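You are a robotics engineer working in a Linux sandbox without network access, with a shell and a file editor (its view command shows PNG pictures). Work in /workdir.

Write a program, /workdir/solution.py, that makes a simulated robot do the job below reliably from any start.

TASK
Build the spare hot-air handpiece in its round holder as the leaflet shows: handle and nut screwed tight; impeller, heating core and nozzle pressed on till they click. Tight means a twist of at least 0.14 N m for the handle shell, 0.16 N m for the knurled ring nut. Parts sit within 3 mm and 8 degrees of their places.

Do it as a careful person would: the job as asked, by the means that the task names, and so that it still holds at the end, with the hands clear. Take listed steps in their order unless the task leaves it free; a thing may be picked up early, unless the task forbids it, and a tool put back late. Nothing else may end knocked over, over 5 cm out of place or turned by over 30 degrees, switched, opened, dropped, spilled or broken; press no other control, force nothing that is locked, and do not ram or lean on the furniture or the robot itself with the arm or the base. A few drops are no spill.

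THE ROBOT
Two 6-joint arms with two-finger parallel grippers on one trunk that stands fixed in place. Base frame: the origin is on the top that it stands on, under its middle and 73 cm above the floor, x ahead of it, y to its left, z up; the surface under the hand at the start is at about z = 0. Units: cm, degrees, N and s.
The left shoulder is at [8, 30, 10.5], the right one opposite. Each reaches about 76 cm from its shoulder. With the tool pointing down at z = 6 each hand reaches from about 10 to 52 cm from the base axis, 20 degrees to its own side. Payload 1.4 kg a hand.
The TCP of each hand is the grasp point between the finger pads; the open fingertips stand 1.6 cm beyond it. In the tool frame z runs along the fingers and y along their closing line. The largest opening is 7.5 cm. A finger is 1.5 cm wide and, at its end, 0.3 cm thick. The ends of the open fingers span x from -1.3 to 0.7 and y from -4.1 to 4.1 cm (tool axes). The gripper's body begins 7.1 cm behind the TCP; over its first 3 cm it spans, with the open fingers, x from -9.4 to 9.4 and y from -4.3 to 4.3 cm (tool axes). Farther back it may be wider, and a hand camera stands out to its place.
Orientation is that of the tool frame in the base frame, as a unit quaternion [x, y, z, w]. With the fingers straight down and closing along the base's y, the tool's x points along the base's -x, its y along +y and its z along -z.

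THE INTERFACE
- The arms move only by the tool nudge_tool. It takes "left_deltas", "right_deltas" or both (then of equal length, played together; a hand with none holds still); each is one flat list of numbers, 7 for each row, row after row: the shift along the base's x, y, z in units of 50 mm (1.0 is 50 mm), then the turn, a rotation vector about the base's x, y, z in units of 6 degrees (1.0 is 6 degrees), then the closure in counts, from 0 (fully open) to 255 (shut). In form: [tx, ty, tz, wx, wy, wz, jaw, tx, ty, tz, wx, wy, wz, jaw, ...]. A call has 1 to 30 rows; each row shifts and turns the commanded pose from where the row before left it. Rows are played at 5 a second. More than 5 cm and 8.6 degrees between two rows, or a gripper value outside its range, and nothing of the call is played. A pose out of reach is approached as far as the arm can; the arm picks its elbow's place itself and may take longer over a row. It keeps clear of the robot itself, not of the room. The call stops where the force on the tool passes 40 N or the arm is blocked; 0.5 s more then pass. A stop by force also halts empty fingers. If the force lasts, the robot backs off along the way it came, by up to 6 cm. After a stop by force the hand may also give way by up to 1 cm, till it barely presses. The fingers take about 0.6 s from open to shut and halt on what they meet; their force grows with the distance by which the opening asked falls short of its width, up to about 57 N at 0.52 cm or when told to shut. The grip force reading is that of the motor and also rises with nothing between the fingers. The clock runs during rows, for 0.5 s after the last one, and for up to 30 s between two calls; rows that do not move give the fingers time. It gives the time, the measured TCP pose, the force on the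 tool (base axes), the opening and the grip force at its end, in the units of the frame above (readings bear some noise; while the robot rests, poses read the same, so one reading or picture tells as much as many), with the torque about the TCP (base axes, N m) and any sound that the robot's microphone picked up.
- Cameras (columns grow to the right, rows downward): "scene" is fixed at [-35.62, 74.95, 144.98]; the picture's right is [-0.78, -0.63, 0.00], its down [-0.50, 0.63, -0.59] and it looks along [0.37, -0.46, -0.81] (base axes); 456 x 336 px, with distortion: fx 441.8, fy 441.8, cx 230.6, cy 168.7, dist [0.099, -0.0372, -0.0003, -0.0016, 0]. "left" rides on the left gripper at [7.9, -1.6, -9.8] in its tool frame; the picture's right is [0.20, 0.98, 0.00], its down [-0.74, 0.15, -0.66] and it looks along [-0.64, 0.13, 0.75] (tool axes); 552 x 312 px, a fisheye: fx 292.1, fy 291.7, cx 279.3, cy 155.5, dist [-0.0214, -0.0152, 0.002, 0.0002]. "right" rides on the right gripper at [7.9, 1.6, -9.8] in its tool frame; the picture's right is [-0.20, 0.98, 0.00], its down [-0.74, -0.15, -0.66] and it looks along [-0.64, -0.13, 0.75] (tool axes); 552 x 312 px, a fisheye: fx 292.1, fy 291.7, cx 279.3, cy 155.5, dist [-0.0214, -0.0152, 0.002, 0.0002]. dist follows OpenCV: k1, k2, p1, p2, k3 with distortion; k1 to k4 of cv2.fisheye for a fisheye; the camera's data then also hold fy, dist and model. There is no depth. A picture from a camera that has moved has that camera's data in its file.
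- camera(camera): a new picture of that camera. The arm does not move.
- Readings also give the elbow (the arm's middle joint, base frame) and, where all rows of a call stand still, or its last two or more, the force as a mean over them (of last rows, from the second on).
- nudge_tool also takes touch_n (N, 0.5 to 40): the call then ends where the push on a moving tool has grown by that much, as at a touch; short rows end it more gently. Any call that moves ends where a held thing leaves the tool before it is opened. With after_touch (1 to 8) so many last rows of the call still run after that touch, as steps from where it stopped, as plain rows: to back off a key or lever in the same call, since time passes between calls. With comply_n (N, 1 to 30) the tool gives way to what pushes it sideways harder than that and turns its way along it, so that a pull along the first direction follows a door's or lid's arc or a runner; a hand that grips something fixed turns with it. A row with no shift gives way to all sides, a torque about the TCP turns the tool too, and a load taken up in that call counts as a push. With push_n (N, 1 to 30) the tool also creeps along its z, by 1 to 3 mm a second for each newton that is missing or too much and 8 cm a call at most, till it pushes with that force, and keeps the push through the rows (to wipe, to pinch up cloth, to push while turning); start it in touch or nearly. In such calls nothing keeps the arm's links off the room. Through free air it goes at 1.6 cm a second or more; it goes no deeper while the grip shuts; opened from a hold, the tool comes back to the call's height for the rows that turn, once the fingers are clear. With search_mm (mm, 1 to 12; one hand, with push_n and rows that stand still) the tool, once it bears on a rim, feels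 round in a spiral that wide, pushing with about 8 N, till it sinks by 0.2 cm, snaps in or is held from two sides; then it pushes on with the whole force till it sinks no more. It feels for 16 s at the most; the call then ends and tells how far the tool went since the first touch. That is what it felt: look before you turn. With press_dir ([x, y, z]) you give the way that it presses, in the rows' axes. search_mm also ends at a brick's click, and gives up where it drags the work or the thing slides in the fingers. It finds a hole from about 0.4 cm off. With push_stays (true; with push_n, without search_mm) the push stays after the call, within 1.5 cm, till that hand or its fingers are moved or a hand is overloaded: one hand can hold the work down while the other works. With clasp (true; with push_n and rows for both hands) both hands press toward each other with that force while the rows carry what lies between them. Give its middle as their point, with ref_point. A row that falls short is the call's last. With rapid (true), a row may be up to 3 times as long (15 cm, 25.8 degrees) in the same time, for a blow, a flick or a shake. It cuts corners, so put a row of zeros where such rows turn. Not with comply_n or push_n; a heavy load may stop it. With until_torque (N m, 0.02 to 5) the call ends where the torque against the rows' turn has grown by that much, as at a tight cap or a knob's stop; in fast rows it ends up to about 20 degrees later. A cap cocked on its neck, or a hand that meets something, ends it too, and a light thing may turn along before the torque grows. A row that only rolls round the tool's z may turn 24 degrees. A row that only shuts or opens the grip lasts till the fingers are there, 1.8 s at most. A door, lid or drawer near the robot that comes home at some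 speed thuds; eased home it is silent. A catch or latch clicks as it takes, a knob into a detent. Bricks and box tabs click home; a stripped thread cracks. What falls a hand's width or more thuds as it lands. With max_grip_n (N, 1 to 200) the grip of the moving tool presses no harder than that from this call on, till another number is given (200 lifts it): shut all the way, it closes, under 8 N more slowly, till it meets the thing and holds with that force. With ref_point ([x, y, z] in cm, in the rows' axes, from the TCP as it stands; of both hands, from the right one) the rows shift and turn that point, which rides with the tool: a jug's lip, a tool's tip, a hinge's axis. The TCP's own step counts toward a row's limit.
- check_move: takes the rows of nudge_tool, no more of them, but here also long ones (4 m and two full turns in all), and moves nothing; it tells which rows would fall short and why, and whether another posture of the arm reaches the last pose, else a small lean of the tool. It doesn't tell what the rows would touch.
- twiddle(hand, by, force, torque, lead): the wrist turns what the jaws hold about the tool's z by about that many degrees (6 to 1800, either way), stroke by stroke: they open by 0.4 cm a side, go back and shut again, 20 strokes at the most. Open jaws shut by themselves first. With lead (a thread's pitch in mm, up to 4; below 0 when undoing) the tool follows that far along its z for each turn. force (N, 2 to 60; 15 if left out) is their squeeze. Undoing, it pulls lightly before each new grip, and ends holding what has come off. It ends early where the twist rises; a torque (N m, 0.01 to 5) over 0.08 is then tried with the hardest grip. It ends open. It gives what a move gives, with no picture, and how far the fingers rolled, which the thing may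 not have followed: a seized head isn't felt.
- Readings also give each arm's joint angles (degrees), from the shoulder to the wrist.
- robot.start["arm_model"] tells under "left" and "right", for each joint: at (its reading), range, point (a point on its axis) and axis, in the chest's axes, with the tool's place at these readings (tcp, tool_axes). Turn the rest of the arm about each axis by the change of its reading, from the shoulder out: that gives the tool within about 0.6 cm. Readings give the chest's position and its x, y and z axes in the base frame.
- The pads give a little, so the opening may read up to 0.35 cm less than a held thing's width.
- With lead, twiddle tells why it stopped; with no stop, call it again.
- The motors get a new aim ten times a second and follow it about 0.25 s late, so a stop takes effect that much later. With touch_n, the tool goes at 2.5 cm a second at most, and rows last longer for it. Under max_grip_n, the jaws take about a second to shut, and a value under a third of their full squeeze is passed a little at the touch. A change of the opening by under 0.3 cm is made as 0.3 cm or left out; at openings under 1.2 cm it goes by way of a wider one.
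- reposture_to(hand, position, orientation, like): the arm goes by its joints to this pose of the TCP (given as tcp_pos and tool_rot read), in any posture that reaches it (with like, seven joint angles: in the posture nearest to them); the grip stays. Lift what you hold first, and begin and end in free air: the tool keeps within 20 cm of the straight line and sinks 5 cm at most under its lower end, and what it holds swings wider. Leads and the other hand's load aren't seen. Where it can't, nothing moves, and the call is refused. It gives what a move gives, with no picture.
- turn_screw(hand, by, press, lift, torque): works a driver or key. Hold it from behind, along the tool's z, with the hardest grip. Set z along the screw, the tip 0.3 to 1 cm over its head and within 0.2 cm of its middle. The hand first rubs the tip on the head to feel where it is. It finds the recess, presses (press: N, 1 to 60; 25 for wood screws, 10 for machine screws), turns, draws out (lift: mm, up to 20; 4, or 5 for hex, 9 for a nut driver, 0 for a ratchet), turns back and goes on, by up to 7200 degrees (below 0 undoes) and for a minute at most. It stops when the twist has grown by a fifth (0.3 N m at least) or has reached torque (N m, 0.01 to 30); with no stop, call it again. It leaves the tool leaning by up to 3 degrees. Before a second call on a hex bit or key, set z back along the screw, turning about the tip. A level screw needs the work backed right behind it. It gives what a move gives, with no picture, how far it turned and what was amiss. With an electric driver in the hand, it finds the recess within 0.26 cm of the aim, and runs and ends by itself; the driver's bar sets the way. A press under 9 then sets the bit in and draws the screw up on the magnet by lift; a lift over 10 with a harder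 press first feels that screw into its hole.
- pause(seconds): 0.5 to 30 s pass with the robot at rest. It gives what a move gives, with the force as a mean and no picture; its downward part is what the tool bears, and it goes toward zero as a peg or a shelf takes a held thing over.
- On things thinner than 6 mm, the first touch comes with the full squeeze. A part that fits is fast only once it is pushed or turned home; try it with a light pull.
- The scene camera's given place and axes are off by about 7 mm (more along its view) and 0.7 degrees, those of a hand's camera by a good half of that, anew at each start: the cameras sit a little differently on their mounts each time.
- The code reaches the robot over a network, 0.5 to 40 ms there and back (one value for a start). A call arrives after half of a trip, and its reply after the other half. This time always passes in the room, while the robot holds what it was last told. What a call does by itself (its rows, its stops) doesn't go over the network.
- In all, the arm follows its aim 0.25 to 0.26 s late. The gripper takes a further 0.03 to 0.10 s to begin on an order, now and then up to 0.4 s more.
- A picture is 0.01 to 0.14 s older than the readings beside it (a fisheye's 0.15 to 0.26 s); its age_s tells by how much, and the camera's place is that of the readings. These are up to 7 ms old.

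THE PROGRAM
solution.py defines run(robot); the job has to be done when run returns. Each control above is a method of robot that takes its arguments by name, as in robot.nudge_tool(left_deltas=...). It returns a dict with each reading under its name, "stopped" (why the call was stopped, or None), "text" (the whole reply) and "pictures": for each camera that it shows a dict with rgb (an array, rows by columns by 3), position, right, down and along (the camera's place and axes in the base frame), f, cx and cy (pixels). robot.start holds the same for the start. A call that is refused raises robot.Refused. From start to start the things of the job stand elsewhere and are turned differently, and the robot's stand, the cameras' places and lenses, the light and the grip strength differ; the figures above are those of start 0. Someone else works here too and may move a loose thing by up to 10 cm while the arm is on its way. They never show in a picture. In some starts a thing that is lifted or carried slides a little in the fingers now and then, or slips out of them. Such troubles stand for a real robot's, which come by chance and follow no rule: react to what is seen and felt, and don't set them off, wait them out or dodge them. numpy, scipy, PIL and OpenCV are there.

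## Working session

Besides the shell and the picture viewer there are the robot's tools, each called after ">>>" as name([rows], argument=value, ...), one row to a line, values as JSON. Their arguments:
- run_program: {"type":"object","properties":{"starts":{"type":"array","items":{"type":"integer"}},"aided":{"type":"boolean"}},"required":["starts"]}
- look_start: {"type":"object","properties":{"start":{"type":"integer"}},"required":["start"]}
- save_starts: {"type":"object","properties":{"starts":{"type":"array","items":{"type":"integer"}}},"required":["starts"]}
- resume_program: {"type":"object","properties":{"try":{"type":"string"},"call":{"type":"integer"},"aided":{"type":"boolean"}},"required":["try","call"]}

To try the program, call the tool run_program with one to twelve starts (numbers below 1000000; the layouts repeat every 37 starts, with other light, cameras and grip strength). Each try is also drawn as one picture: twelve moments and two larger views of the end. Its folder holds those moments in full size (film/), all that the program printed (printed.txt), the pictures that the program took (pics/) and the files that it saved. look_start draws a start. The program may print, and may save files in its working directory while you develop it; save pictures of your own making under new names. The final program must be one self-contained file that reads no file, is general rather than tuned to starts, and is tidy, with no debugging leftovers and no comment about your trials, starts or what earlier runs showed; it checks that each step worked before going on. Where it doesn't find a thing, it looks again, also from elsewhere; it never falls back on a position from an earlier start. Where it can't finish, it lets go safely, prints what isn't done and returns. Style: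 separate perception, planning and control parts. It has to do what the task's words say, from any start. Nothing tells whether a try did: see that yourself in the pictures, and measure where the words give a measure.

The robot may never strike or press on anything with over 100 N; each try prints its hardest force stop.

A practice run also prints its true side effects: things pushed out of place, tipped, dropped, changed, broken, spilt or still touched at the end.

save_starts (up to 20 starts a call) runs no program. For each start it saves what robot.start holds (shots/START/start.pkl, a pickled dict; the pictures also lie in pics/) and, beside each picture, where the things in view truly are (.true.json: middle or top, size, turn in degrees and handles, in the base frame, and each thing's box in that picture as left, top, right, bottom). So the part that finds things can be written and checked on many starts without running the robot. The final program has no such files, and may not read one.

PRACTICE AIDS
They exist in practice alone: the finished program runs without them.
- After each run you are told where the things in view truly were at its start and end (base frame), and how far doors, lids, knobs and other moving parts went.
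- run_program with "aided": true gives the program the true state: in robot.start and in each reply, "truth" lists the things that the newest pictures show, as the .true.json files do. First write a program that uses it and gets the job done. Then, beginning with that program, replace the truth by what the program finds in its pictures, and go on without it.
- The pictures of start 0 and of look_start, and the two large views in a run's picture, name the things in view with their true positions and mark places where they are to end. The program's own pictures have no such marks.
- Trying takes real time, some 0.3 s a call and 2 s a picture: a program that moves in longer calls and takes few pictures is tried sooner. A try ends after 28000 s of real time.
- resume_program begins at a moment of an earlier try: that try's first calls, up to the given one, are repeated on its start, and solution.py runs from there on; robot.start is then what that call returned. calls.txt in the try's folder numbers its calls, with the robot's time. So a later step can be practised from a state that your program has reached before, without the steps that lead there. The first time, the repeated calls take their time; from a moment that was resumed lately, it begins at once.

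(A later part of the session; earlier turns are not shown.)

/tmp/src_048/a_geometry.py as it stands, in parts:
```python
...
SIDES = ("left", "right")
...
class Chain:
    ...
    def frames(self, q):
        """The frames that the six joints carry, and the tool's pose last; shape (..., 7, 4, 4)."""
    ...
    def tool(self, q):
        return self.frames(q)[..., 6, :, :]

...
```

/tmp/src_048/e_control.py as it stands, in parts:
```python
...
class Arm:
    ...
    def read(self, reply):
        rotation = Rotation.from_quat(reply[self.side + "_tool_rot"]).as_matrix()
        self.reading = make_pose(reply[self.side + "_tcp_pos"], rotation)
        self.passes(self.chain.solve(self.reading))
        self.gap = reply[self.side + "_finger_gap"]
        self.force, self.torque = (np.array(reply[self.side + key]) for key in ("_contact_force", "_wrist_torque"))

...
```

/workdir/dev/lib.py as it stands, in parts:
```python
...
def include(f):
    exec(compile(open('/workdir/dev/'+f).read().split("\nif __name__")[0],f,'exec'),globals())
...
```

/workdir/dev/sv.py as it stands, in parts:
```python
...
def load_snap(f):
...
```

```bash
cd /workdir; cat src/e_control.py; sed -n 1,330p src/f_job.py
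```

```text
# ======================================================================================================================
# Control: the arms, and the job done with them
# ======================================================================================================================

class Setback(Exception):
    """A move or a step did not turn out as planned."""


class NoWay(Setback):
    """There is no free route."""


class Moved(Setback):
    """A part is not where it was last seen."""


# Besides the setbacks, these come of pictures or postures that give nothing to work on.
TROUBLES = (Setback, ValueError, LookupError, cv2.error)


class Arm:
    """One arm: its newest readings, and moves that aim at true poses."""

    BACKLASH = np.array([0.12, 0, 0, 0.05, 0.04, 0]) * DEG
    HELD_BACK = "the robot held it back"

    def __init__(self, rig, side):
        self.rig, self.side = rig, side
        chain = Chain(rig.robot.start["arm_model"][side], np.array([0, 0, rig.robot.start["chest position"][2]]))
        self.chain, self.calibration = chain, Calibration(chain, side)
        self.motors, self.command, self.free_lead, self.slack = None, None, None, np.zeros(6)
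        self.jaw, self.opening, self.bias = 0.0, OPEN_GAP, np.zeros(6)  # bias: how far the calibration is off hereabouts
        self.held, self.grip, self.engaged = None, None, False  # engaged: the fingers are round a part, or on their way there

    def read(self, reply):
        rotation = Rotation.from_quat(reply[self.side + "_tool_rot"]).as_matrix()
        self.reading = make_pose(reply[self.side + "_tcp_pos"], rotation)
        self.passes(self.chain.solve(self.reading))
        self.gap = reply[self.side + "_finger_gap"]
        self.force, self.torque = (np.array(reply[self.side + key]) for key in ("_contact_force", "_wrist_torque"))

    def passes(self, motors):
        """The joints trail their motors by the backlash, on the side that they came from."""
        if self.motors is not None:
            self.slack = np.clip(self.slack - (motors - self.motors), -self.BACKLASH, self.BACKLASH)
        self.motors = motors

    @property
    def q(self):
        return self.motors + self.slack

    @property
    def tool(self):
        return self.calibration.tool(self.q)

    @property
    def lead(self):
        """How far the command is ahead of the motors: the joints are springs, so this is what pushes."""
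        return self.command - self.motors

    @property
    def load(self):
        """The pose of the held part."""
        return self.tool @ inverse(self.grip)

    @property
    def slipped(self):
        return self.held is not None and self.gap < width_of(self.held.name) - 0.6

    @property
    def push(self):
        """The force with which the fingertips press down, counted from the last tare."""
        return (self.lead - self.free_lead) @ self.chain.levers(self.motors, EZ) / self.chain.softness(self.motors, EZ)

    def tare(self):
        self.free_lead = self.lead

    def lead_for(self, push):
        """The further lead that makes the fingertips press straight down with this force."""
        return push * self.chain.levers(self.motors, EZ) / self.chain.STIFFNESS

    def relax(self):
        """Takes off whatever push has built up since the last tare."""
        count = int(np.linalg.norm((self.lead - self.free_lead) * JOINT_LEVERS) / 1.5) + 1
        self.play([self.motors] * count, rests=1, lead=self.free_lead)

    def play(self, postures, rests=0, lead=None, **options):
        """Plays one row for each posture, then so many rows at rest. The lead stays, or changes evenly to a new one."""
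        leads = np.linspace(self.lead, self.lead if lead is None else lead, len(postures) + 1)
        commands = np.vstack([self.command, np.reshape(postures, (-1, 6)) + leads[1:]])
        commands = np.vstack([commands] + [commands[-1]] * rests)
        poses = self.chain.tool(commands)
        twists = [twist_between(a, b) for a, b in zip(poses, poses[1:])]
        for first in range(0, len(twists), 30):
            rows = [float(x) for twist in twists[first:first + 30]
                    for x in (*twist[:3] / 5, *twist[3:] / (6 * DEG), self.jaw)]
            for posture in postures[first:first + 30][:-1]:
                self.passes(posture)
            reply = self.rig.call("nudge_tool", **{self.side + "_deltas": rows}, **options)
            self.command = self.motors if reply["stopped"] else commands[min(first + 30, len(twists))]
            if "out of reach" in reply["text"] and not reply["stopped"]:
                self.command = self.motors + leads[-1]
                return {**reply, "stopped": self.HELD_BACK}
            if self.slipped:
                raise Setback(f"the {self.held.name} slipped out of the {self.side} hand")
            if reply["stopped"]:
                break
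        return reply

    def follow(self, corners, speed=1.0):
        """Moves through these postures in free air, starting and ending gently. Gives one that the robot bars, or None."""
        self.bias = np.zeros(6)
        dense = np.vstack([between(a, b, 0.3) for a, b in zip([self.motors] + list(corners[1:-1]), corners[1:])])
        tools = self.chain.tool(dense)
        turns = np.linalg.norm(tools[1:, :3, :3] - tools[:-1, :3, :3], axis=(1, 2)) / np.sqrt(2)
        steps = np.maximum(np.linalg.norm(np.diff(tools[:, :3, 3], axis=0), axis=1) / 4.0, turns / (7.5 * DEG))
        length = np.r_[0, np.cumsum(steps + 1e-6)] / speed
        count = int(length[-1]) + 3
        pace = np.minimum(np.minimum(np.arange(count), np.arange(count)[::-1]) + 1, 3)
        stations = np.cumsum(pace) / pace.sum() * length[-1]
        reply = self.play(np.stack([np.interp(stations, length, joint) for joint in dense.T], 1), rests=2)
        if reply["stopped"] == self.HELD_BACK:
            just_ahead = dense[min(way(dense, self.motors).argmin() + 12, len(dense) - 1)]
            return just_ahead if way(self.motors, dense[-1]) > 3 else None
        if reply["stopped"]:
            raise Setback(f"the {self.side} arm was stopped on its way: {reply['stopped']}")
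        return None

    def trace(self, tools, **options):
        """Moves the tool through these true poses, one a row."""
        postures = self.calibration.solve(np.array(tools)) - self.calibration.solve(self.tool) + self.motors
        if self.chain.room(postures).min() < min(0.5 * DEG, self.chain.room(self.motors) - 0.5 * DEG):
            raise Setback(f"a pose is out of the {self.side} arm's reach")
        return self.play(postures, **options)

    def slide(self, tool, step=1.5, **options):
        """Moves the tool straight to a true pose, by at most step a row."""
        start = self.tool
        twist = twist_between(start, tool)
        count = int(max(np.linalg.norm(twist[:3]) / step, np.linalg.norm(twist[3:]) / (5 * DEG))) + 1
        return self.trace([nudged(start, twist * (i + 1) / count) for i in range(count)], **options)

    def circle(self, centre, angle, step=7 * DEG, **options):
        """Takes the tool round an upright axis, by at most step a row."""
        angles = np.linspace(0, angle, int(abs(angle) / step) + 2)[1:]
        return self.trace(make_pose(centre, about(2, angles)) @ make_pose(-centre) @ self.tool, **options)

    def settle(self, tool, tolerance=0.1, point=np.zeros(3), tries=8):
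        """Corrects the pose until a point (tool axes) is within the tolerance of its place; height counts half."""
        lead = self.lead
        for _ in range(tries):
            now = self.tool
            miss = (to_world(tool, point) - to_world(now, point))[0] * (1, 1, 0.5)
            askew = np.linalg.norm(twist_between(now, tool)[3:])
            if np.linalg.norm(miss) < tolerance and askew < 0.5 * DEG + 4 * DEG * tolerance:
                return True
            if self.slide(tool)["stopped"] or way(lead, self.lead) > 1.5:
                break
        return False

    def open_to(self, gap):
        self.opening, self.jaw = gap, float(np.clip(255 * (1 - gap / OPEN_GAP), 0, 255))
        return self.play([], rests=2)

    def shut(self, force):
        self.jaw = 255.0
        return self.play([], rests=4, max_grip_n=force)


class Rig:
    """The robot: its two arms, their cameras, and the calls that reach it."""

    def __init__(self, robot):
        self.robot, self.clicked = robot, False
        self.arms = {side: Arm(self, side) for side in SIDES}
        for arm in self.arms.values():
            arm.read(robot.start)
            arm.command = arm.motors
            arm.tare()
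        self.calibrations = {side: arm.calibration for side, arm in self.arms.items()}

    def call(self, control, **arguments):
        try:
            reply = getattr(self.robot, control)(**arguments)
        except self.robot.Refused as refusal:
            raise Setback(f"a move was refused ({refusal})") from refusal
        for arm in self.arms.values():
            arm.read(reply)
        heard = " ".join(line for line in reply["text"].splitlines() if line.startswith("heard"))
        self.clicked |= "snap" in heard or "click" in heard
        return reply

    def other(self, arm):
        return self.arms[SIDES[arm.side == SIDES[0]]]

    def picture(self, arm):
        other = self.other(arm)
        data = self.robot.camera(camera=arm.side)["pictures"][arm.side]
        return Picture(data, arm.calibration, arm.gap, arm.slack, arm.bias, (other.calibration, other.q, other.gap))


class Scout:
    """Moves the arms through free air, and keeps the world up to date from their pictures."""

    def __init__(self, robot):
        self.rig, self.world = Rig(robot), World()
        self.arms, self.furniture = self.rig.arms, ROBOT_BLOCKS
        self.missing = {}  # the parts that are lost from sight, each with the place where it was last, if there is one

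    def note(self, *words): pass  #DEV

    def room_round(self, arm):
        """The function that gives the room round an arm, and round its load, in any postures."""
        other = self.rig.other(arm)
        spheres = arm_spheres(other.calibration, other.q)
        load = None if arm.held is None else to_world(inverse(arm.grip), arm.held.shape.skin())
        return lambda q: room_for(self.world, arm.calibration, q, arm.gap, spheres, load)

    def travel(self, arm, goals):
        """Takes the arm to the first of these postures to which there is a free route. Gives its number."""
        barred = []
        for number, goal in enumerate(np.atleast_2d(goals)[:4]):
            for _ in range(4):
                corners = plan_route(self.room_round(arm), arm.calibration, arm.q, goal, barred)
                if corners is None:
                    break
                barred.append(arm.follow(corners))
                if barred[-1] is None:
                    return number
        raise NoWay(f"there is no free way for the {arm.side} arm")

    def park(self, arm, clear_of=None):
        """Takes an arm out of the way, also of a posture that the other arm is going to have."""
        goals = parking(arm.calibration)
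        room = self.room_round(arm)(goals)
        if clear_of is not None:
            spheres = arm_spheres(self.rig.other(arm).calibration, clear_of)
            room = np.minimum(room, arms_apart(arm_spheres(arm.calibration, goals), spheres) - 3)
        goals = goals[np.argsort(-np.minimum(room, 3), kind="stable")]
        if np.abs(arm.q - goals[0]).max() > 3 * DEG:
            self.travel(arm, goals)

    def look_round(self):
        """Pictures of the whole bench."""
        pictures = []
        for arm in self.arms.values():
            self.park(self.rig.other(arm))
            postures = sweep(arm.side)
            for posture in postures[self.room_round(arm)(postures) > 1.5]:
                with contextlib.suppress(Setback):
                    self.travel(arm, posture)
                    pictures.append(self.rig.picture(arm))
        return pictures

    def look_at(self, target, ranges, count):
        """Pictures of a place from different sides."""
        pictures = []
        for arm in sorted(self.arms.values(), key=lambda arm: np.linalg.norm(arm.chain.base - target)):
            with contextlib.suppress(Setback):
                while len(pictures) < count:
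                    other = self.rig.other(arm)
                    self.park(other)
                    self.travel(arm, plan_view(self.world, arm.calibration, arm.q, arm.gap, rings(target, 1.5, (-1.5, 1.5)),
                                               arm_spheres(other.calibration, other.q), ranges,
                                               [target - picture.eye for picture in pictures]))
                    pictures.append(self.rig.picture(arm))
        return pictures

    def watch(self, arm, tools, step, height, across=None):
        """Brings the other hand's camera, if it can, to where it sees the step's part at this height from the side.

        It looks square to a direction: unless one is given, to that in which the part can slide between the fingers.
        """
        watcher, shape = self.rig.other(arm), SHAPES[step.name]
        spheres = np.vstack([arm_spheres(arm.calibration, arm.calibration.solve(tool)) for tool in tools])
        heights = np.r_[-1.2, np.linspace(0, min(shape.height, 5), 3)]
        points = rings(self.world.built["holder"].at(height), width_of(step.name) / 2, heights)
        postures = plan_view(self.world, watcher.calibration, watcher.q, watcher.gap, points, spheres, FROM_THE_SIDE,
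                             [np.cross(EZ, tools[0][:3, 1]) if across is None else across], [(tools[0], arm.gap, arm.side)])
        with contextlib.suppress(NoWay):
            self.travel(watcher, postures)

    def survey(self):
        """Looks the bench over, calibrates the arms on what they see, and finds the holder and the parts."""
        self.world.fixtures = ROBOT_BLOCKS + keep_out(0, 90, 13.5, 34)
        for arm in self.arms.values():
            arm.slide(raised(arm.calibration, arm.tool), 3)
        pictures = self.look_round()
        calibrate_roughly(pictures)
        calibrate_on_landmarks(pictures, (0, BENCH[0, 1]), BENCH[1])
        with contextlib.suppress(Setback):
            self.park(self.arms["right"])
        found = find_all(pictures, {})
        if "holder" not in found:
            for y in np.linspace(*BENCH[:, 1], 7)[1:-1]:
                pictures += self.look_at(np.r_[BENCH[:, 0].mean(), y, 0], FROM_ABOVE, 2)
            found = find_all(pictures, found)
        if "holder" not in found:
            raise Setback("the holder was not found")
        holder = self.world.built["holder"] = found.pop("holder")
        self.furniture = ROBOT_BLOCKS + find_leaflets(pictures, holder) + find_trays(Chart(pictures, *self.workplace))
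        self.world.loose = {name: body for name, body in found.items() if is_outside(body, self.furniture)}
        self.missing = {step.name: None for step in STEPS if step.name not in self.world.loose}
        self.world.fixtures = self.furniture + neighbours(self.world)
        self.note("survey", pictures)  #DEV

    @property
    def workplace(self):
        """The corners of the piece of the bench on which the parts can be."""
        return np.c_[BENCH[:, 0], self.world.built["holder"].foot[1] + np.array([-47, 50])]

    def review(self, pictures):
        """Checks the loose parts that new pictures show well. Those that are not where they were become missing."""
        for body in list(self.world.loose.values()):
            views = [view for view in best_views(pictures, body, 4) if np.linalg.norm(view.eye - body.middle) < 38
                     and not view.hidden_by_links(body.middle[None], 5.5).any()]
            if views and follow_part(views, body, [other for other in self.world.bodies if other is not body])[1] < 0.2:
                self.note("gone", body, views)  #DEV
                self.lose(body.name, body.middle)

    def lose(self, name, place):
        self.world.loose.pop(name, None)
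        self.missing[name] = place

    def search(self, pictures, low, high):
        """Searches a piece of the bench for all missing parts."""
        adjust(pictures, [], self.world.bodies, (3, 2, 1.5), play=1.5)
        self.review(pictures)
        for name, body in find_parts(pictures, list(self.missing), self.world.bodies, self.furniture, low, high).items():
            self.world.loose[name] = body
            del self.missing[name]
            self.note("found", body, pictures)  #DEV
        self.world.fixtures = self.furniture + neighbours(self.world)

    def look_over(self, name, place):
        """Searches round a place from above, keeping clear of wherever the part may stand there."""
        place = np.r_[np.clip(place[:2], *self.workplace), 0]
        self.world.fixtures.append(Block(make_pose(place), (11, 11, max(SHAPES[name].height, 2 * SHAPES[name].radius))))
        pictures = self.look_at(place, FROM_ABOVE, 3)
        self.world.fixtures.pop()
        if pictures:
            self.search(pictures, *np.clip([place[:2] - 17, place[:2] + 17], *self.workplace))

    def look_for(self, name):
        """Looks for a missing part round the place where it was last, then all over the bench, then piece by piece."""
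        place, self.missing[name] = self.missing[name], None
        if place is not None:
            self.look_over(name, place)
        if name in self.missing:
            self.search(self.look_round(), *self.workplace)
        for ahead, aside in itertools.product((-6, -26, 14), (0, 24, -24)):
            if name in self.missing:
                self.look_over(name, self.world.built["holder"].foot + (ahead, aside, 0))


GRIP_FORCE = {"drum": 35, "motor": 25, "damper": 15, "impeller": 25, "handle": 40, "sleeve": 15, "trim": 20, "core": 30,
              "mica": 15, "barrel": 25, "insulator": 15, "nut": 25, "guard": 20, "nozzle": 30}
# The pads slip before a thread is harmed under the screwing grip. The last turn is slow, with a firmer one.
SCREWING_GRIP, TIGHTENING_GRIP, TIGHT_TORQUE, PRESSING_GRIP, HARDEST_PRESS = 25, 40, 0.25, 50, 32
# Where to try next, as twists from the place seen, when a part lands on a rim.
PECKS = [np.r_[radius * heading(bearing * DEG), 0, 0, spin * DEG] for radius, bearing, spin in (
    (0, 0, 0), (0, 0, 0), (0.1, 0, 4), (0.1, 120, -4), (0.1, 240, 0), (0.18, 60, 8), (0.18, 180, -8), (0.18, 300, 0))]
HEIGHT_TOLERANCE, ATTEMPTS = 0.2, 9


class Worker(Scout):
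    """What the hands do with one part: take it, set it down, slide it on, press it, screw it."""

    intent = None  # the arm that was last sent to work somewhere, and its tool pose there

    def approach(self, arm, tool, gap, distance=BACK_OFF):
        """Brings the open hand to stand off from a grip, and takes a picture from there."""
        goal, self.intent = arm.calibration.solve(backed_off(tool, distance)), (arm.side, tool)
        self.park(self.rig.other(arm), goal)
        self.travel(arm, goal)
        arm.open_to(gap)
        return self.rig.picture(arm)

    def close_in(self, arm, tool):
        """Slides the open fingers round a part."""
        arm.engaged = True
        arm.slide(backed_off(tool, 1.8), touch_n=10)
        arm.settle(backed_off(tool, 1.6), 0.15)
        arm.tare()
        arm.slide(backed_off(tool, 0.3), 0.5, touch_n=10)
        arm.settle(tool, 0.06)
        if np.linalg.norm(twist_between(arm.tool, tool)[:3]) > 0.35:
            self.note("MET", twist_between(arm.tool, tool), way(arm.lead, arm.free_lead), arm.push, arm.force)  #DEV
            raise Setback(f"the {arm.side} hand's fingers met something")

    def pinch(self, arm, name, force):
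        arm.shut(force)
        if not -0.45 < arm.gap - width_of(name) < 0.2:
            raise Setback(f"the fingers did not close on the {name}")

    def hold(self, arm, body, pose):
        """Notes that the hand holds a body, which the pads have centred from this pose in tool axes."""
        centred = make_pose(pose[:3, 3] * (1, 0, 1), swing(pose[:3, 2], unit(pose[:3, 2] * (1, 0, 1))) @ pose[:3, :3])
        arm.held, arm.grip = body, inverse(centred)

    def take(self, name, plan):
        """Takes a loose part from the bench, if it is still where the plan has it."""
        arm, planned = self.arms[plan.side], self.world.loose[name]
        picture = self.approach(arm, skewed(planned.pose @ plan.grip, plan.skew), plan.gap)
        body, worth = follow_part([picture], planned, [other for other in self.world.bodies if other is not planned])
        self.note("take", name, picture, body, twist_between(planned.pose, body.pose), worth)  #DEV
        if not worth > 0.25 or name == "drum" and stub_doubts([picture], body, body.pose[None]) > STUB_HIDDEN:
            self.lose(name, planned.middle)
        self.review([picture])
        if any(place is not None for place in self.missing.values()):
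            raise Moved("a part is not where it was")
        self.world.loose[name] = body
        if np.linalg.norm(body.middle - planned.middle) > 0.7:
            raise Moved(f"the {name} has shifted")
        seen = arm.tool @ inverse(picture.tool) @ body.pose
        try:
            self.close_in(arm, skewed(seen @ plan.grip, plan.skew))
            self.pinch(arm, name, GRIP_FORCE[name])
        except Setback:
            self.lose(name, body.middle)
            raise
        self.hold(arm, self.world.loose.pop(name), inverse(skewed(arm.tool, -plan.skew)) @ seen)
        self.note("gripped", arm.gap, width_of(name), twist_between(seen @ plan.grip, arm.tool))  #DEV
        arm.slide(shifted(arm.tool, 3.5 * EZ), 1.0)
        return arm

    def let_go(self, arm, name, distance=BACK_OFF, room=RELEASE_ROOM):
        self.withdraw(arm, open_gap(name, room), distance)

    def withdraw(self, arm, gap, distance):
        arm.held, arm.engaged = None, False
        arm.open_to(gap)
        reachable = [tool for share in (1, 0.7, 0.4) for tool in [backed_off(arm.tool, share * distance)]
                     if arm.chain.room(arm.calibration.solve(tool)) > DEG]
        arm.slide(reachable[0] if reachable else shifted(arm.tool, EZ), 1.0)

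    def set_down(self, arm, tools):
        """Sets the held part down on the bench, with the first of these tool poses that can be reached."""
        part, postures = arm.held, arm.calibration.solve(shifted(tools, 3.5 * EZ))
        self.intent = arm.side, tools[0]
        self.park(self.rig.other(arm), postures[0])
        tool = tools[self.travel(arm, postures)]
        self.find_load(arm, [self.rig.picture(arm)], [])
        lowest = min(lowest_point(part.name, tool @ inverse(arm.grip))[2], lowest_fingertip(tool, open_gap(part.name)))
        tool = shifted(tool, (0.1 - lowest) * EZ)
        arm.slide(shifted(tool, 0.6 * EZ), 0.8, touch_n=10)
        arm.settle(tool, 0.1)
        part.pose = settled(part.name, arm.load)
        self.world.loose[part.name] = on_bench(part, 0.45)
        self.let_go(arm, part.name, room=FINGER_ROOM)

    def find_load(self, arm, pictures, stack):
        """Finds how the held part sits in the hand, whose own picture is the first, and fits the stack with it."""
        own, part = pictures[0], arm.held
        part.pose, part.parent = own.tool @ inverse(arm.grip), own
        find_in_hand(pictures, part, own.tool, stack)
        if part.name == "drum":
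            find_stub(pictures, part, stack)
        part.expect([0.15, 0.03, 0.15], [0.7 * DEG, 3 * DEG, 0.7 * DEG], 2 * DEG if part.name == "drum" else 1e-3,
                    own.tool[:3, :3], own.tool[:3, 3], own)
        adjust(pictures, [part] + stack, [self.world.built["holder"], *self.world.loose.values()], (2, 1.5, 1, 1), play=2)
        self.note("slid", twist_between(inverse(arm.grip), inverse(own.tool) @ part.pose))  #DEV
        arm.grip = inverse(part.pose) @ own.tool

    def check_stack(self, pictures, others):
        if find_lean(pictures, [body for body in self.world.built.values() if body not in others], others):
            self.world.leaning = True
            raise Setback("the stack leans")

    def measure(self, arm, step, twice=False):
        """Finds the held part and the stack in both cameras. Gives the guide's pose as the arm's readings would have it.

        If told to, the watching camera then goes round to a second side, to see how far off the part is along its first view.
        """
        watcher, part = self.rig.other(arm), arm.held
        pictures = [self.rig.picture(arm), self.rig.picture(watcher)]
        holder, *stack = self.world.built.values()
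        part.pose = arm.load
        if part.foot[2] > self.world.top:
            self.check_stack(pictures, [part])
        for picture in pictures:
            register(picture, [holder] + stack, [part])
        self.find_load(arm, pictures, stack)
        if twice:
            sight = unit(part.middle - pictures[1].eye)
            low = self.aim(arm, step, self.world.built[step.guide].pose, step.rest)
            self.watch(arm, [arm.tool, low, backed_off(low, BACK_OFF)], step, part.foot[2], sight)
            pictures.append(self.rig.picture(watcher))
            register(pictures[2], [holder] + stack, [part])
            find_along(sight, pictures[0], pictures[2], part, stack)
            self.find_load(arm, pictures, stack)
            arm.bias = pictures[0].play
        self.note("measure", step.name, pictures, part, self.world.built[step.guide])  #DEV
        return arm.tool @ inverse(pictures[0].tool) @ self.world.built[step.guide].pose

    def aim(self, arm, step, guide, height):
        """The tool pose that has the held part's foot at this height on the guide's axis."""
        now = arm.load
        rotation = guide[:3, :3] if step.name == "drum" else swing(now[:3, 2], guide[:3, 2]) @ now[:3, :3]
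        return make_pose(guide[:3, 3] + guide[:3, 2] * (height - guide[2, 3]) / guide[2, 2], rotation) @ arm.grip

    def hover(self, arm, step, guide, height, tolerance):
        arm.settle(self.aim(arm, step, guide, height), tolerance, inverse(arm.grip)[:3, 3])

    def bring(self, arm, step, plan):
        """Carries the held part over the stack and lines it up just above its mouth. Gives the height to let it go at."""
        above, entry = self.world.top + HOVER, step.mouth + step.lead_in + 0.4
        tools = [shifted(plan.goal, (h - step.rest) * EZ) @ arm.grip for h in (entry, above, step.rest)]
        self.intent = arm.side, tools[2]
        self.park(self.rig.other(arm), arm.calibration.solve(tools[1]))
        self.travel(arm, arm.calibration.solve(plan_stops(self.world, arm.calibration, step.name, tools[1])))
        self.note("STOP", (arm.tool - tools[1])[:3, 3])  #DEV
        self.watch(arm, tools + [backed_off(tools[2], BACK_OFF), arm.tool], step, entry)
        guide = self.measure(arm, step)
        early = self.release_height(arm, step, plan.early)
        if arm.load[2, 3] < above - 0.4:
            arm.slide(shifted(arm.tool, (above - arm.load[2, 3]) * EZ), 0.6)
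        arm.slide(self.aim(arm, step, guide, above), 0.8, touch_n=8)
        self.hover(arm, step, guide, above - 0.2, 0.1)
        arm.slide(self.aim(arm, step, guide, entry + 0.2), 0.6, touch_n=8)
        self.hover(arm, step, guide, entry, 0.06)
        return early

    def release_height(self, arm, step, planned):
        tool = self.aim(arm, step, self.world.built[step.guide].pose, step.rest)
        early = release_height(self.world, arm.calibration, step, tool, planned)
        if early is None:
            raise Setback(f"the {step.name} sits too badly in the hand")
        return early
```

```bash
cd /workdir; sed -n 330,640p src/f_job.py; ls runs/049_start70 | grep -E "s07|s08[0-2]"; ls runs/049_start70/pics | tail -5; ls runs/049_start70/film
```

```text
        return early

    def descend(self, arm, step, guide, goal):
        """Lowers the held part along the guide until it is at the goal or meets resistance."""
        arm.tare()
        for _ in range(30):
            height = arm.load[2, 3]
            entering = not is_deep(step, height)
            if height < goal + 0.05 or arm.push > (1.5 if height < step.rest + 0.2 else 2.5 if entering else 5):
                break
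            stride = 0.5 if entering or arm.push > 1.5 else 1.5
            if arm.slide(self.aim(arm, step, guide, max(height - stride, goal - 0.15)), 0.5, rests=1)["stopped"]:
                break
        self.note("   down", arm.load[2, 3], to_local(guide, arm.load[:3, 3])[:2] * 10, arm.push, arm.force)  #DEV
        arm.relax()

    def lower(self, arm, step, early, tries):
        """Slides the held part home; where it lands on an edge, lifts it, looks again and tries a little to the side.

        A part that jams twice deep on its guide is left there: it comes free when the fingers no longer cock it.
        So is one that may have taken its thread.
        """
        height, guide, jams, caught = min(step.mouth + step.lead_in, arm.load[2, 3]), None, 0, False
        low_enough = step.rest + early + np.clip((step.mouth - step.rest - early) / 2, 0.25, 0.4)
        for number, peck in enumerate(PECKS, tries):
            if guide is not None:
                self.hover(arm, step, guide, height + 0.4, 0.1)
            guide = nudged(self.measure(arm, step, twice=number % 3 == 1), peck)
            if caught and arm.held.foot[2] < low_enough:
                return
            self.hover(arm, step, guide, height + 0.25, 0.04)
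            self.descend(arm, step, guide, step.rest + (early or -0.3))
            height = arm.load[2, 3]
            jams, caught = jams + is_deep(step, height), caught or is_caught(step, height)
            centred = caught or np.linalg.norm(to_local(guide, arm.load[:3, 3])[:2]) < 0.33
            if height < low_enough and centred or jams == 2:
                return
        if not caught:
            raise Setback(f"the {step.name} does not slide home")

    def regrip(self, arm, body, grip, distance):
        """Puts the open fingers round a part on the stack. Gives its pose as the arm's readings would have it."""
        picture = self.approach(arm, body.pose @ grip, open_gap(body.name, 0.55), distance)
        holder, *stack = self.world.built.values()
        register(picture, [holder] + stack)
        adjust([picture], stack, [holder], (2, 1.5, 1), play=2)
        self.note("take", body.name, picture, body, np.zeros(6), 0.0)  #DEV
        axis = EZ if angle_between(body.axis, EZ) < COCKED else body.axis
        seen = arm.tool @ inverse(picture.tool) @ make_pose(body.foot, swing(body.axis, axis) @ body.pose[:3, :3])
        self.close_in(arm, seen @ grip)
        return seen

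    def reach_for(self, step):
        """Puts the open fingers round the step's part on the stack, with a stiff arm. Gives the arm and the part's pose."""
        body = self.world.built[step.name]
        cost, side, grip = plan_press(self.world, self.rig.calibrations, body)
        self.note("PRESS", cost, side, (body.pose @ grip)[:3, 2])  #DEV
        if not np.isfinite(cost):
            raise Setback(f"no hand can reach the {step.name} on the stack")
        return self.arms[side], self.regrip(self.arms[side], body, grip, 3.5)

    def press(self, arm, step):
        """Presses the part between the fingers straight down, harder and harder. Tells whether it clicked."""
        self.pinch(arm, step.name, PRESSING_GRIP)
        arm.tare()
        start = arm.tool
        for _ in range(HARDEST_PRESS // 3):
            sunk = start[2, 3] - arm.tool[2, 3]
            if self.rig.clicked or sunk > step.rest - step.seat + 1.5:
                break
            drift = arm.calibration.solve(shifted(start, -sunk * EZ)) - arm.calibration.solve(arm.tool)
            if arm.play([arm.motors + 0.7 * drift] * 2, rests=2, lead=arm.lead + arm.lead_for(3))["stopped"]:
                break
            self.note("   press", twist_between(start, arm.tool), arm.push, arm.force)  #DEV
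        arm.relax()
        return self.rig.clicked

    def stroke(self, arm, name, centre, angle, pace, force):
        """Grips a part and turns it clockwise, pressing lightly. Gives why that stopped, if it did, and the last twist."""
        self.pinch(arm, name, force)
        arm.tare()
        reply = arm.circle(centre, -angle, pace, rests=2, lead=arm.lead + arm.lead_for(2), until_torque=TIGHT_TORQUE)
        twist = arm.torque[2]
        self.note("   stroke", arm.torque, arm.force, arm.gap, arm.tool[2, 3], force)  #DEV
        arm.relax()
        return reply["stopped"] or "", twist

    def screw(self, step):
        """Turns a part clockwise, stroke by stroke, until a slow stroke is stopped by the twist. Gives the arm."""
        body = self.world.built[step.name]
        cost, side, grips = plan_strokes(self.world, self.rig.calibrations, body)
        self.note("STROKES", cost, side, len(grips), (body.pose @ grips[0])[:3, 2])  #DEV
        if not np.isfinite(cost):
            raise Setback(f"no hand can turn the {step.name}")
        arm, span, turned, snug = self.arms[side], (len(grips) - 1) * 15 * DEG, 0, False
        seen = self.regrip(arm, body, grips[0], BACK_OFF)
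        while turned < 4.5 * 2 * np.pi:
            start = shifted(seen, -np.clip(seen[2, 3] - step.seat, 0, min(0.03 * turned, 0.3)) * EZ) @ grips[0]
            arm.circle(seen[:3, 3], wrap(azimuth(start[:3, 1]) - azimuth(arm.tool[:3, 1])))
            arm.settle(start, 0.1)
            angle, pace, force = (28 * DEG, DEG, TIGHTENING_GRIP) if snug else (span, 7 * DEG, SCREWING_GRIP)
            stop, twist = self.stroke(arm, step.name, seen[:3, 3], angle, pace, force)
            if snug and "torque" in stop:
                self.let_go(arm, step.name)
                return arm
            arm.open_to(open_gap(step.name, 0.55))
            turned, snug = turned + angle, bool(stop) or twist > TIGHT_TORQUE / 2
        raise Setback(f"the {step.name} does not come tight")


class Job(Worker):
    """The steps of the leaflet in their order, each one checked, and tried in other ways until it has worked."""

    def __init__(self, robot):
        super().__init__(robot)
        self.done = []

    def run(self):
        try:
            self.survey()
            for step in STEPS:
                self.do(step)
                self.done.append(step.name)
                self.note("done", step)  #DEV
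        except TROUBLES as setback:
            print(f"Stopped, as {setback}. Not done:", ", ".join(step.name for step in STEPS[len(self.done):]))
        for arm in self.arms.values():
            with contextlib.suppress(*TROUBLES):
                self.free_hand(arm)
            with contextlib.suppress(*TROUBLES):
                self.park(arm)

    def do(self, step):
        self.rig.clicked, self.world.mishaps = False, []
        for attempt in range(ATTEMPTS):
            try:
                if attempt:
                    self.recover()
                if step.name == "handle" and step.name not in self.world.built:
                    self.make_room(step)
                if step.name not in self.world.built:
                    self.put_on(step)
                return self.finish(step)
            except TROUBLES as setback:
                print(f"Trying again, as {setback}.")
                if self.intent is not None and not isinstance(setback, Moved):
                    self.world.mishaps.append(self.intent)
                self.intent = None
                self.note("SETBACK", setback)  #DEV
        raise Setback(f"the {step.name} could not be fitted")

    def free_hand(self, arm):
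        """Sets down what a hand holds, or leaves it on its guide, or takes the open hand back from what it has met."""
        if arm.held is not None:
            name, place, step = arm.held.name, arm.load[:3, 3], STEPS[len(self.done)]
            over_stack = name == step.name and np.linalg.norm((place - self.world.built["holder"].foot)[:2]) < 1.5
            if over_stack and (arm.slipped or is_caught(step, place[2])):
                self.world.build(step, step.rest)
                return self.let_go(arm, name)
            if not arm.slipped:
                arm.slide(shifted(arm.tool, over_stack * max(self.world.top + HOVER - place[2], 0) * EZ), 0.6)
                tools = plan_set_down(self.world, arm.calibration, name, arm.grip)
                if len(tools) == 0:
                    raise Setback(f"there is no place for the {name}")
                return self.set_down(arm, tools[:4])
            arm.held = None
            self.lose(name, place)
        if arm.engaged:
            self.withdraw(arm, arm.opening, 3.5)

    def recover(self):
        """Frees the hands after a setback, and finds out where the parts are."""
        for arm in self.arms.values():
            self.free_hand(arm)
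        if self.world.leaning:
            self.straighten()
        for name in [name for name, place in self.missing.items() if place is not None]:
            if name in self.missing:
                self.look_for(name)

    def rebuild(self):
        """Notes that the stack stands upright. Gives the steps whose parts are on it."""
        steps = [step for step in STEPS if step.name in self.world.built]
        for step in steps:
            self.world.build(step, step.seat if step.name in self.done else step.rest)
        return steps

    def straighten(self):
        """Looks at the stack from the side. If it still leans, takes it by a part and stands it upright."""
        pictures = self.look_at(self.world.built["holder"].at(0.7 * self.world.top), FROM_THE_SIDE, 3)
        step = [step for step in self.rebuild() if stays_put(step)][-1]
        body = self.world.built[step.name]
        upright = body.pose
        if find_lean(pictures, list(self.world.built.values())):
            self.note("LEAN", step.name, pictures, body)  #DEV
            arm, _ = self.reach_for(step)
            self.pinch(arm, step.name, GRIP_FORCE[step.name])
            arm.slide(upright @ inverse(body.pose) @ arm.tool, 0.3, rests=2, touch_n=15)
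            self.let_go(arm, step.name, 3.5)
            self.rebuild()
        self.world.leaning = False

    def shift_aside(self, name):
        plan = Transfers(self.world, self.rig.calibrations, name).aside()
        self.note("ASIDE", name, plan.cost)  #DEV
        if np.isfinite(plan.cost):
            self.set_down(self.take(name, plan), (plan.goal @ plan.grip)[None])

    def make_room(self, step):
        """Moves those parts away from the holder that no hand could take once the stack has grown."""
        for later in STEPS[STEPS.index(step) + 1:]:
            body = self.world.loose.get(later.name)
            if body is not None and np.linalg.norm(body.middle - self.world.built["holder"].foot) < 13:
                plan = Transfers(world_at(self.world, later), self.rig.calibrations, later.name).to_stack(later)
                if plan.cost > 2 * RELAY_COST + 4:
                    self.shift_aside(later.name)

    def put_on(self, step):
        """Takes the step's part, by way of the bench if it needs another grip, and slides it on its guide."""
        if step.name in self.missing:
            self.look_for(step.name)
        if step.name in self.missing:  # nowhere on the bench, so the stack is the place to look
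            del self.missing[step.name]
            self.world.build(step, step.rest)
            return
        for _ in range(4):
            plan = Transfers(self.world, self.rig.calibrations, step.name).to_stack(step)
            self.note("PLAN", step.name, plan)  #DEV
            if not np.isfinite(plan.cost):
                self.clear_round(step.name)
            elif plan.early is None:
                self.set_down(self.take(step.name, plan), (plan.goal @ plan.grip)[None])
            else:
                arm = self.take(step.name, plan)
                return self.slide_on(arm, step, self.bring(arm, step, plan))
        raise Setback(f"there is no way to bring the {step.name} to the stack")

    def clear_round(self, name):
        """Moves a part that is hemmed in, or else one of its nearest neighbours."""
        place = self.world.loose[name].middle
        for body in sorted(self.world.loose.values(), key=lambda body: body.distance(place))[:3]:
            self.shift_aside(body.name)
            if self.world.loose[body.name] is not body:
                return
        self.lose(name, place)
        raise Setback(f"no hand can take the {name} where it is seen")

    def slide_on(self, arm, step, early):
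        """Lowers the held part to its rest, presses it home if this grip allows, and lets go."""
        for tries in range(3):
            self.lower(arm, step, early, tries)
            if step.finish != "click" or early or stays_put(step) and press_cost(arm.calibration, arm.tool) > REGRIP_COST + 1:
                break
            if self.press(arm, step) or stays_put(step):
                break
            arm.slide(shifted(arm.tool, (step.mouth + 0.6 - arm.load[2, 3]) * EZ), 0.6)
        else:
            raise Setback(f"the {step.name} did not click")
        self.world.build(step, step.seat if self.rig.clicked else step.rest)
        self.let_go(arm, step.name)

    def height_on_stack(self, step, expected):
        """How high the step's part sits. If the cameras do not confirm what is expected, one looks from elsewhere."""
        pictures = [self.rig.picture(arm) for arm in self.arms.values()]
        for again in (False, True):
            part = self.world.build(step, expected)
            if again:
                pictures = self.look_at(part.middle, FROM_THE_SIDE, 3) or pictures
            self.check_stack(pictures, [part])
            worth = find_on_stack(pictures, part, [body for body in self.world.built.values() if body is not part],
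                                  np.arange(step.seat - 0.3, step.mouth + 0.3, 0.05), np.array([7, 13, 20] * again) * DEG)
            self.note("HEIGHT", step.name, pictures, part, expected, worth)  #DEV
            height = part.foot[2] + part.shape.radius * max(angle_between(part.axis, EZ) - COCKED, 0)
            if worth > 0.33 and abs(height - expected) < HEIGHT_TOLERANCE:
                return self.world.build(step, expected).foot[2]
        if not worth > 0.22:
            self.lose(step.name, self.world.built.pop(step.name).middle)
            raise Setback(f"the {step.name} is not on the stack")
        return height

    def finish(self, step):
        """Checks that the part has come to its rest, then presses or screws it home, and checks that too."""
        clicked = step.finish == "click" and self.rig.clicked
        if self.height_on_stack(step, step.seat if clicked else step.rest) > step.rest + HEIGHT_TOLERANCE and not clicked:
            arm, seen = self.reach_for(step)
            self.pinch(arm, step.name, GRIP_FORCE[step.name])
            self.hold(arm, self.world.built.pop(step.name), inverse(arm.tool) @ seen)
            self.watch(arm, [arm.tool, self.aim(arm, step, self.world.built[step.guide].pose, step.rest)], step, seen[2, 3])
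            self.slide_on(arm, step, self.release_height(arm, step, 0))
            raise Setback(f"the {step.name} had stuck")
        if step.finish == "click" and not clicked:
            arm, _ = self.reach_for(step)
            clicked = self.press(arm, step)
            self.let_go(arm, step.name, 3.5)
            if not clicked:
                raise Setback(f"the {step.name} did not click")
        elif step.finish == "screw":
            arm = self.screw(step)
            self.watch(arm, [arm.tool], step, step.seat)
            if self.height_on_stack(step, step.seat) > step.seat + HEIGHT_TOLERANCE:
                raise Setback(f"the {step.name} is not home")
        self.world.build(step, step.seat)


def run(robot):
    Job(robot).run()
s0704_meas_insulator.pkl
s0710_meas_insulator.pkl
s0731_HEIG_insulator.pkl
s0731_done_insulator.pkl
s0736_setback.pkl
s0740_gone_nozzle.pkl
s0740_setback.pkl
s0740_take_nut.pkl
s0817_found_nozzle.pkl
s0818_setback.pkl
s0821_take_nut.pkl
915_left.png
916_right.json
916_right.png
920_left.json
920_left.png
00_0s.png
01_41s.png
02_95s.png
03_198s.png
04_275s.png
05_386s.png
06_592s.png
07_818s.png
08_1018s.png
09_1199s.png
10_1482s.png
11_1660s.png
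```

```bash
cd /workdir; export OMP_NUM_THREADS=1 OPENBLAS_NUM_THREADS=1; cat dev/aid.py | head -120; cat > /tmp/t1.py <<'E'
exec(open('/workdir/dev/lib.py').read()); include('sv.py')
for f in ('s0817_found_nozzle.pkl','s0818_setback.pkl','s0821_take_nut.pkl'):
    st,cal,pics,W=load_snap('/workdir/runs/049_start70/'+f)
    print(f, st.keys())
    for s in SIDES:
        a=st['arms'][s]; print(s,[np.shape(x) for x in a]); 
        q=a[1]; print(np.degrees(q), cal[s].tool(q)[:3,3], cal[s].tool(q)[:3,2]); print(cal[s].frames(q)[:,:3,3])
    print({n:b.middle for n,b in W.loose.items()})
E
python /tmp/t1.py
```

```text
import pickle, time, traceback
np.set_printoptions(precision=2,suppress=True,linewidth=250)
#LIB
T0=time.time()
LOG=open('log.txt','w')
def log(*a):
    print(*a,file=LOG,flush=True)
def fmt(x):
    if isinstance(x,np.ndarray) and x.shape==(6,): return str((x*np.r_[[10]*3,[1/DEG]*3]).round(1))
    if isinstance(x,float): return '%.2f'%x
    return str(x)
class Spy:
    def __init__(s,robot): s.r=robot; s.start=robot.start; s.Refused=robot.Refused; s.truth={}; s.n=0; s.job=None; s.last=robot.start; s.when={}; s.upd(robot.start)
    def upd(s,r):
        for t in r.get('truth') or []:
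            n=SHORT.get(t['name'],t['name']); o=s.truth.get(n); s.truth[n]=t
            if s.job and o and n in SHAPES and n in s.job.world.loose:
                d=np.subtract(t['centre'],o['centre'])
                if np.linalg.norm(d)>0.35 and np.linalg.norm(s.job.world.loose[n].middle-t['centre'])>0.35+(n=='drum'): log('%d t=%.0f TRUTH-MOVED'%(s.n,s.last['t']),n,o['centre'],'->',t['centre'],'tilt',o['tilt'],t['tilt'],'last seen call',s.when.get(n))
            s.when[n]=s.n
        if r.get('truth') is not None: s.seen=[SHORT.get(t['name']) for t in r['truth']]
        elif not hasattr(s,'seen'): s.seen=[]
    def __getattr__(s,k):
        def f(**kw):
            r=getattr(s.r,k)(**kw); s.n+=1; s.upd(r)
            if k!='camera':
                s.last=r
                extra=[l for l in r['text'].split('\n') if not l.startswith(('t:','left_','right_','chest','left joints allow','right joints allow','stops so far')) and l.strip()]
                if extra or r['stopped']: log('   [call %d t=%.0f]'%(s.n,r['t']),{a:b for a,b in kw.items() if 'deltas' not in a},'STOP' if r['stopped'] else '','|',' / '.join(extra)[:300])
            return r
        return f
def pack(p):
    return dict(rgb=cv2.imencode('.png',p.rgb)[1],focal=p.focal,centre=p.centre,lens=p.lens,q=p.q,play=p.play,gap=p.gap,side=p.calibration.side,other=p.other_arm[1:])
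def snapshot(job,name,**more):
    st=dict(loose={n:b.pose for n,b in job.world.loose.items()},built={n:b.pose for n,b in job.world.built.items()},
      arms={s:(a.calibration.values,a.jaw,a.slack,a.held and a.held.name,a.grip,a.engaged,a.opening,a.q) for s,a in job.arms.items()},fix=[(f.pose,f.half) for f in job.furniture],
      missing=job.missing,done=job.done,clicked=bool(job.rig.clicked),call=job.rig.robot.n,model=job.rig.robot.start['arm_model'],chest=job.rig.robot.start['chest position'],truth=job.rig.robot.truth,**more)
    pickle.dump(st,open('s%04d_%s.pkl'%(job.rig.robot.n,name),'wb'))
def note(self,kind,*w):
    try: note2(self,kind,*w)
    except Exception: log('note failed',traceback.format_exc())
def note2(self,kind,*w):
    spy=self.rig.robot; spy.job=self
    def tr(b):
        t=spy.truth.get(b.name)
        if t is None: return '%s z %.2f tilt %.1f'%(b.name,b.foot[2],angle_between(b.axis,EZ)/DEG)
        T=truth_pose(t); m=T[:3,3]+T[:3,2]*b.shape.height/2
        return '%s z %.2f tilt %.1f/%s err %s%s'%(b.name,b.foot[2],angle_between(b.axis,EZ)/DEG,t['tilt'],((b.middle-m)*10).round(1),' yaw %.0f'%(wrap(azimuth(b.pose[:3,0])-azimuth(T[:3,0]))/DEG) if b.name=='drum' else '')
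    head='%d t=%.0f w=%.0f %s'%(spy.n,spy.last['t'],time.time()-T0,kind)
    if kind=='take':
        n,p,b,tw,worth=w; log(head,tr(b),'moved',fmt(tw),'worth %.2f'%worth)
        cv2.imwrite('v%04d_take_%s.jpg'%(spy.n,n),draw(p,[b],around=b.middle,half=b.shape.reach*1.5,size=400))
        snapshot(self,'take_'+n,pics=[pack(p)],body=(n,b.pose))
    elif kind in('gone','found'):
        b,ps=w; log(head,tr(b),b.middle)
        cv2.imwrite('v%04d_%s_%s.jpg'%(spy.n,kind,b.name),np.hstack([draw(p,[b],around=b.middle,half=b.shape.reach*2.5,size=300) for p in best_views(ps,b,4)]))
        snapshot(self,kind+'_'+b.name,pics=[pack(p) for p in ps],body=(b.name,b.pose))
    elif kind in('measure','HEIGHT'):
        n,ps,b=w[:3]; g=w[3] if kind=='measure' else b.parent
        log(head,tr(b),'| rel',(to_local(g.pose,b.foot)*10)[:2].round(1),'sup',np.array([[o.support() if o.count else -1 for x in (b,g) for o in [Outline(p,x,[b]+list(self.world.built.values()))]] for p in ps]).ravel(),'play',(np.array([np.linalg.norm(p.play[3:]) for p in ps])/DEG).round(1),*(['exp %.2f worth %.2f'%w[3:]] if kind=='HEIGHT' else []))
        B=[b]+[x for x in self.world.built.values() if x is not b]
        cv2.imwrite('v%04d_%s_%s.jpg'%(spy.n,kind[:4],n),np.hstack([draw(p,bb,around=b.foot,half=4.5,size=360) for p in ps[:2] for bb in (B,[])]))
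        snapshot(self,kind[:4]+'_'+n,pics=[pack(p) for p in ps],body=(n,b.pose))
    elif kind=='LEAN':
        n,ps,b=w; log(head,tr(b)); cv2.imwrite('v%04d_lean.jpg'%spy.n,np.hstack([draw(p,list(self.world.built.values()),around=b.foot,half=12,size=400) for p in ps]))
    elif kind=='survey':
        log(head,'holder',self.world.built['holder'].foot,'missing',list(self.missing),'furniture',len(self.furniture)); log('   ',' | '.join(tr(b) for b in self.world.loose.values()))
        snapshot(self,'survey',pics=[pack(p) for p in w[0]])
    elif kind=='PLAN':
        n,p=w
        log(head,n,'cost %.1f'%p.cost,p.side,*([] if p.side is None else ['early',p.early,'skew %.0f'%(p.skew/DEG),'from',self.world.loose[n].middle.round(0),'tool',(self.world.loose[n].pose@p.grip)[:3,2],'->',(p.goal@p.grip)[:3,2],'to',p.goal[:3,3].round(0)]))
    elif kind=='done':
        log(head,w[0].name); snapshot(self,'done_'+w[0].name)
    elif kind=='SETBACK':
        log(head,w[0],'@',[f.name for f in traceback.extract_tb(w[0].__traceback__)][1:]); snapshot(self,'setback')
    else: log(head,*[fmt(x) for x in w])
Scout.note=note
def load_state(job,st):
    job.world.loose={n:on_bench(Body(n,np.array(p)),0.25) for n,p in st['loose'].items()}
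    job.world.built={}
    for n,p in st['built'].items():
        b=Body(n,np.array(p))
        if n=='holder': job.world.built[n]=on_bench(b)
        else: job.world.build([s for s in STEPS if s.name==n][0],b.foot[2])
    job.furniture=[Block(np.array(p),h) for p,h in st['fix']]; job.world.fixtures=job.furniture+neighbours(job.world)
    job.missing={n:None if p is None else np.array(p) for n,p in st['missing'].items()}; job.done=list(st['done']); job.rig.clicked=st['clicked']
    for s,(v,jaw,slack,held,grip,engaged,opening,q) in st['arms'].items():
        a=job.arms[s]; a.calibration.values=np.array(v); a.jaw=jaw; a.slack=np.array(slack); a.engaged=engaged; a.opening=opening
        if held: a.grip=np.array(grip); a.held=Body(held,a.tool@inverse(a.grip))
s0817_found_nozzle.pkl dict_keys(['loose', 'built', 'arms', 'fix', 'missing', 'done', 'clicked', 'call', 'model', 'chest', 'truth', 'pics', 'body'])
left [(21,), (), (6,), (), (4, 4), (), (), (6,)]Traceback (most recent call last):
  File "/tmp/t1.py", line 7, in <module>
    q=a[1]; print(np.degrees(q), cal[s].tool(q)[:3,3], cal[s].tool(q)[:3,2]); print(cal[s].frames(q)[:,:3,3])
                                 ~~~~~~~~~~~^^^
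  File "/workdir/src/b_perception.py", line 37, in tool
    return self.frames(q)[..., 6, :, :]
           ~~~~~~~~~~~^^^
  File "/workdir/src/b_perception.py", line 34, in frames
    return self.footing @ self.chain.frames(q + self.offsets(q))
                                                ~~~~~~~~~~~~^^^
  File "/workdir/src/b_perception.py", line 31, in offsets
    return self.values[:6] + np.r_[0, self.values[17:], 0] * self.chain.levers(q, self.HAND_MASS)
                                                             ~~~~~~~~~~~~~~~~~^^^^^^^^^^^^^^^^^^^
  File "/workdir/src/a_geometry.py", line 152, in levers
    frames = self.frames(q)
  File "/workdir/src/a_geometry.py", line 138, in frames
    rotation = rotation @ about(axis, q[..., i])
                                      ~^^^^^^^^
IndexError: too many indices for array: array is 0-dimensional, but 1 were indexed
```

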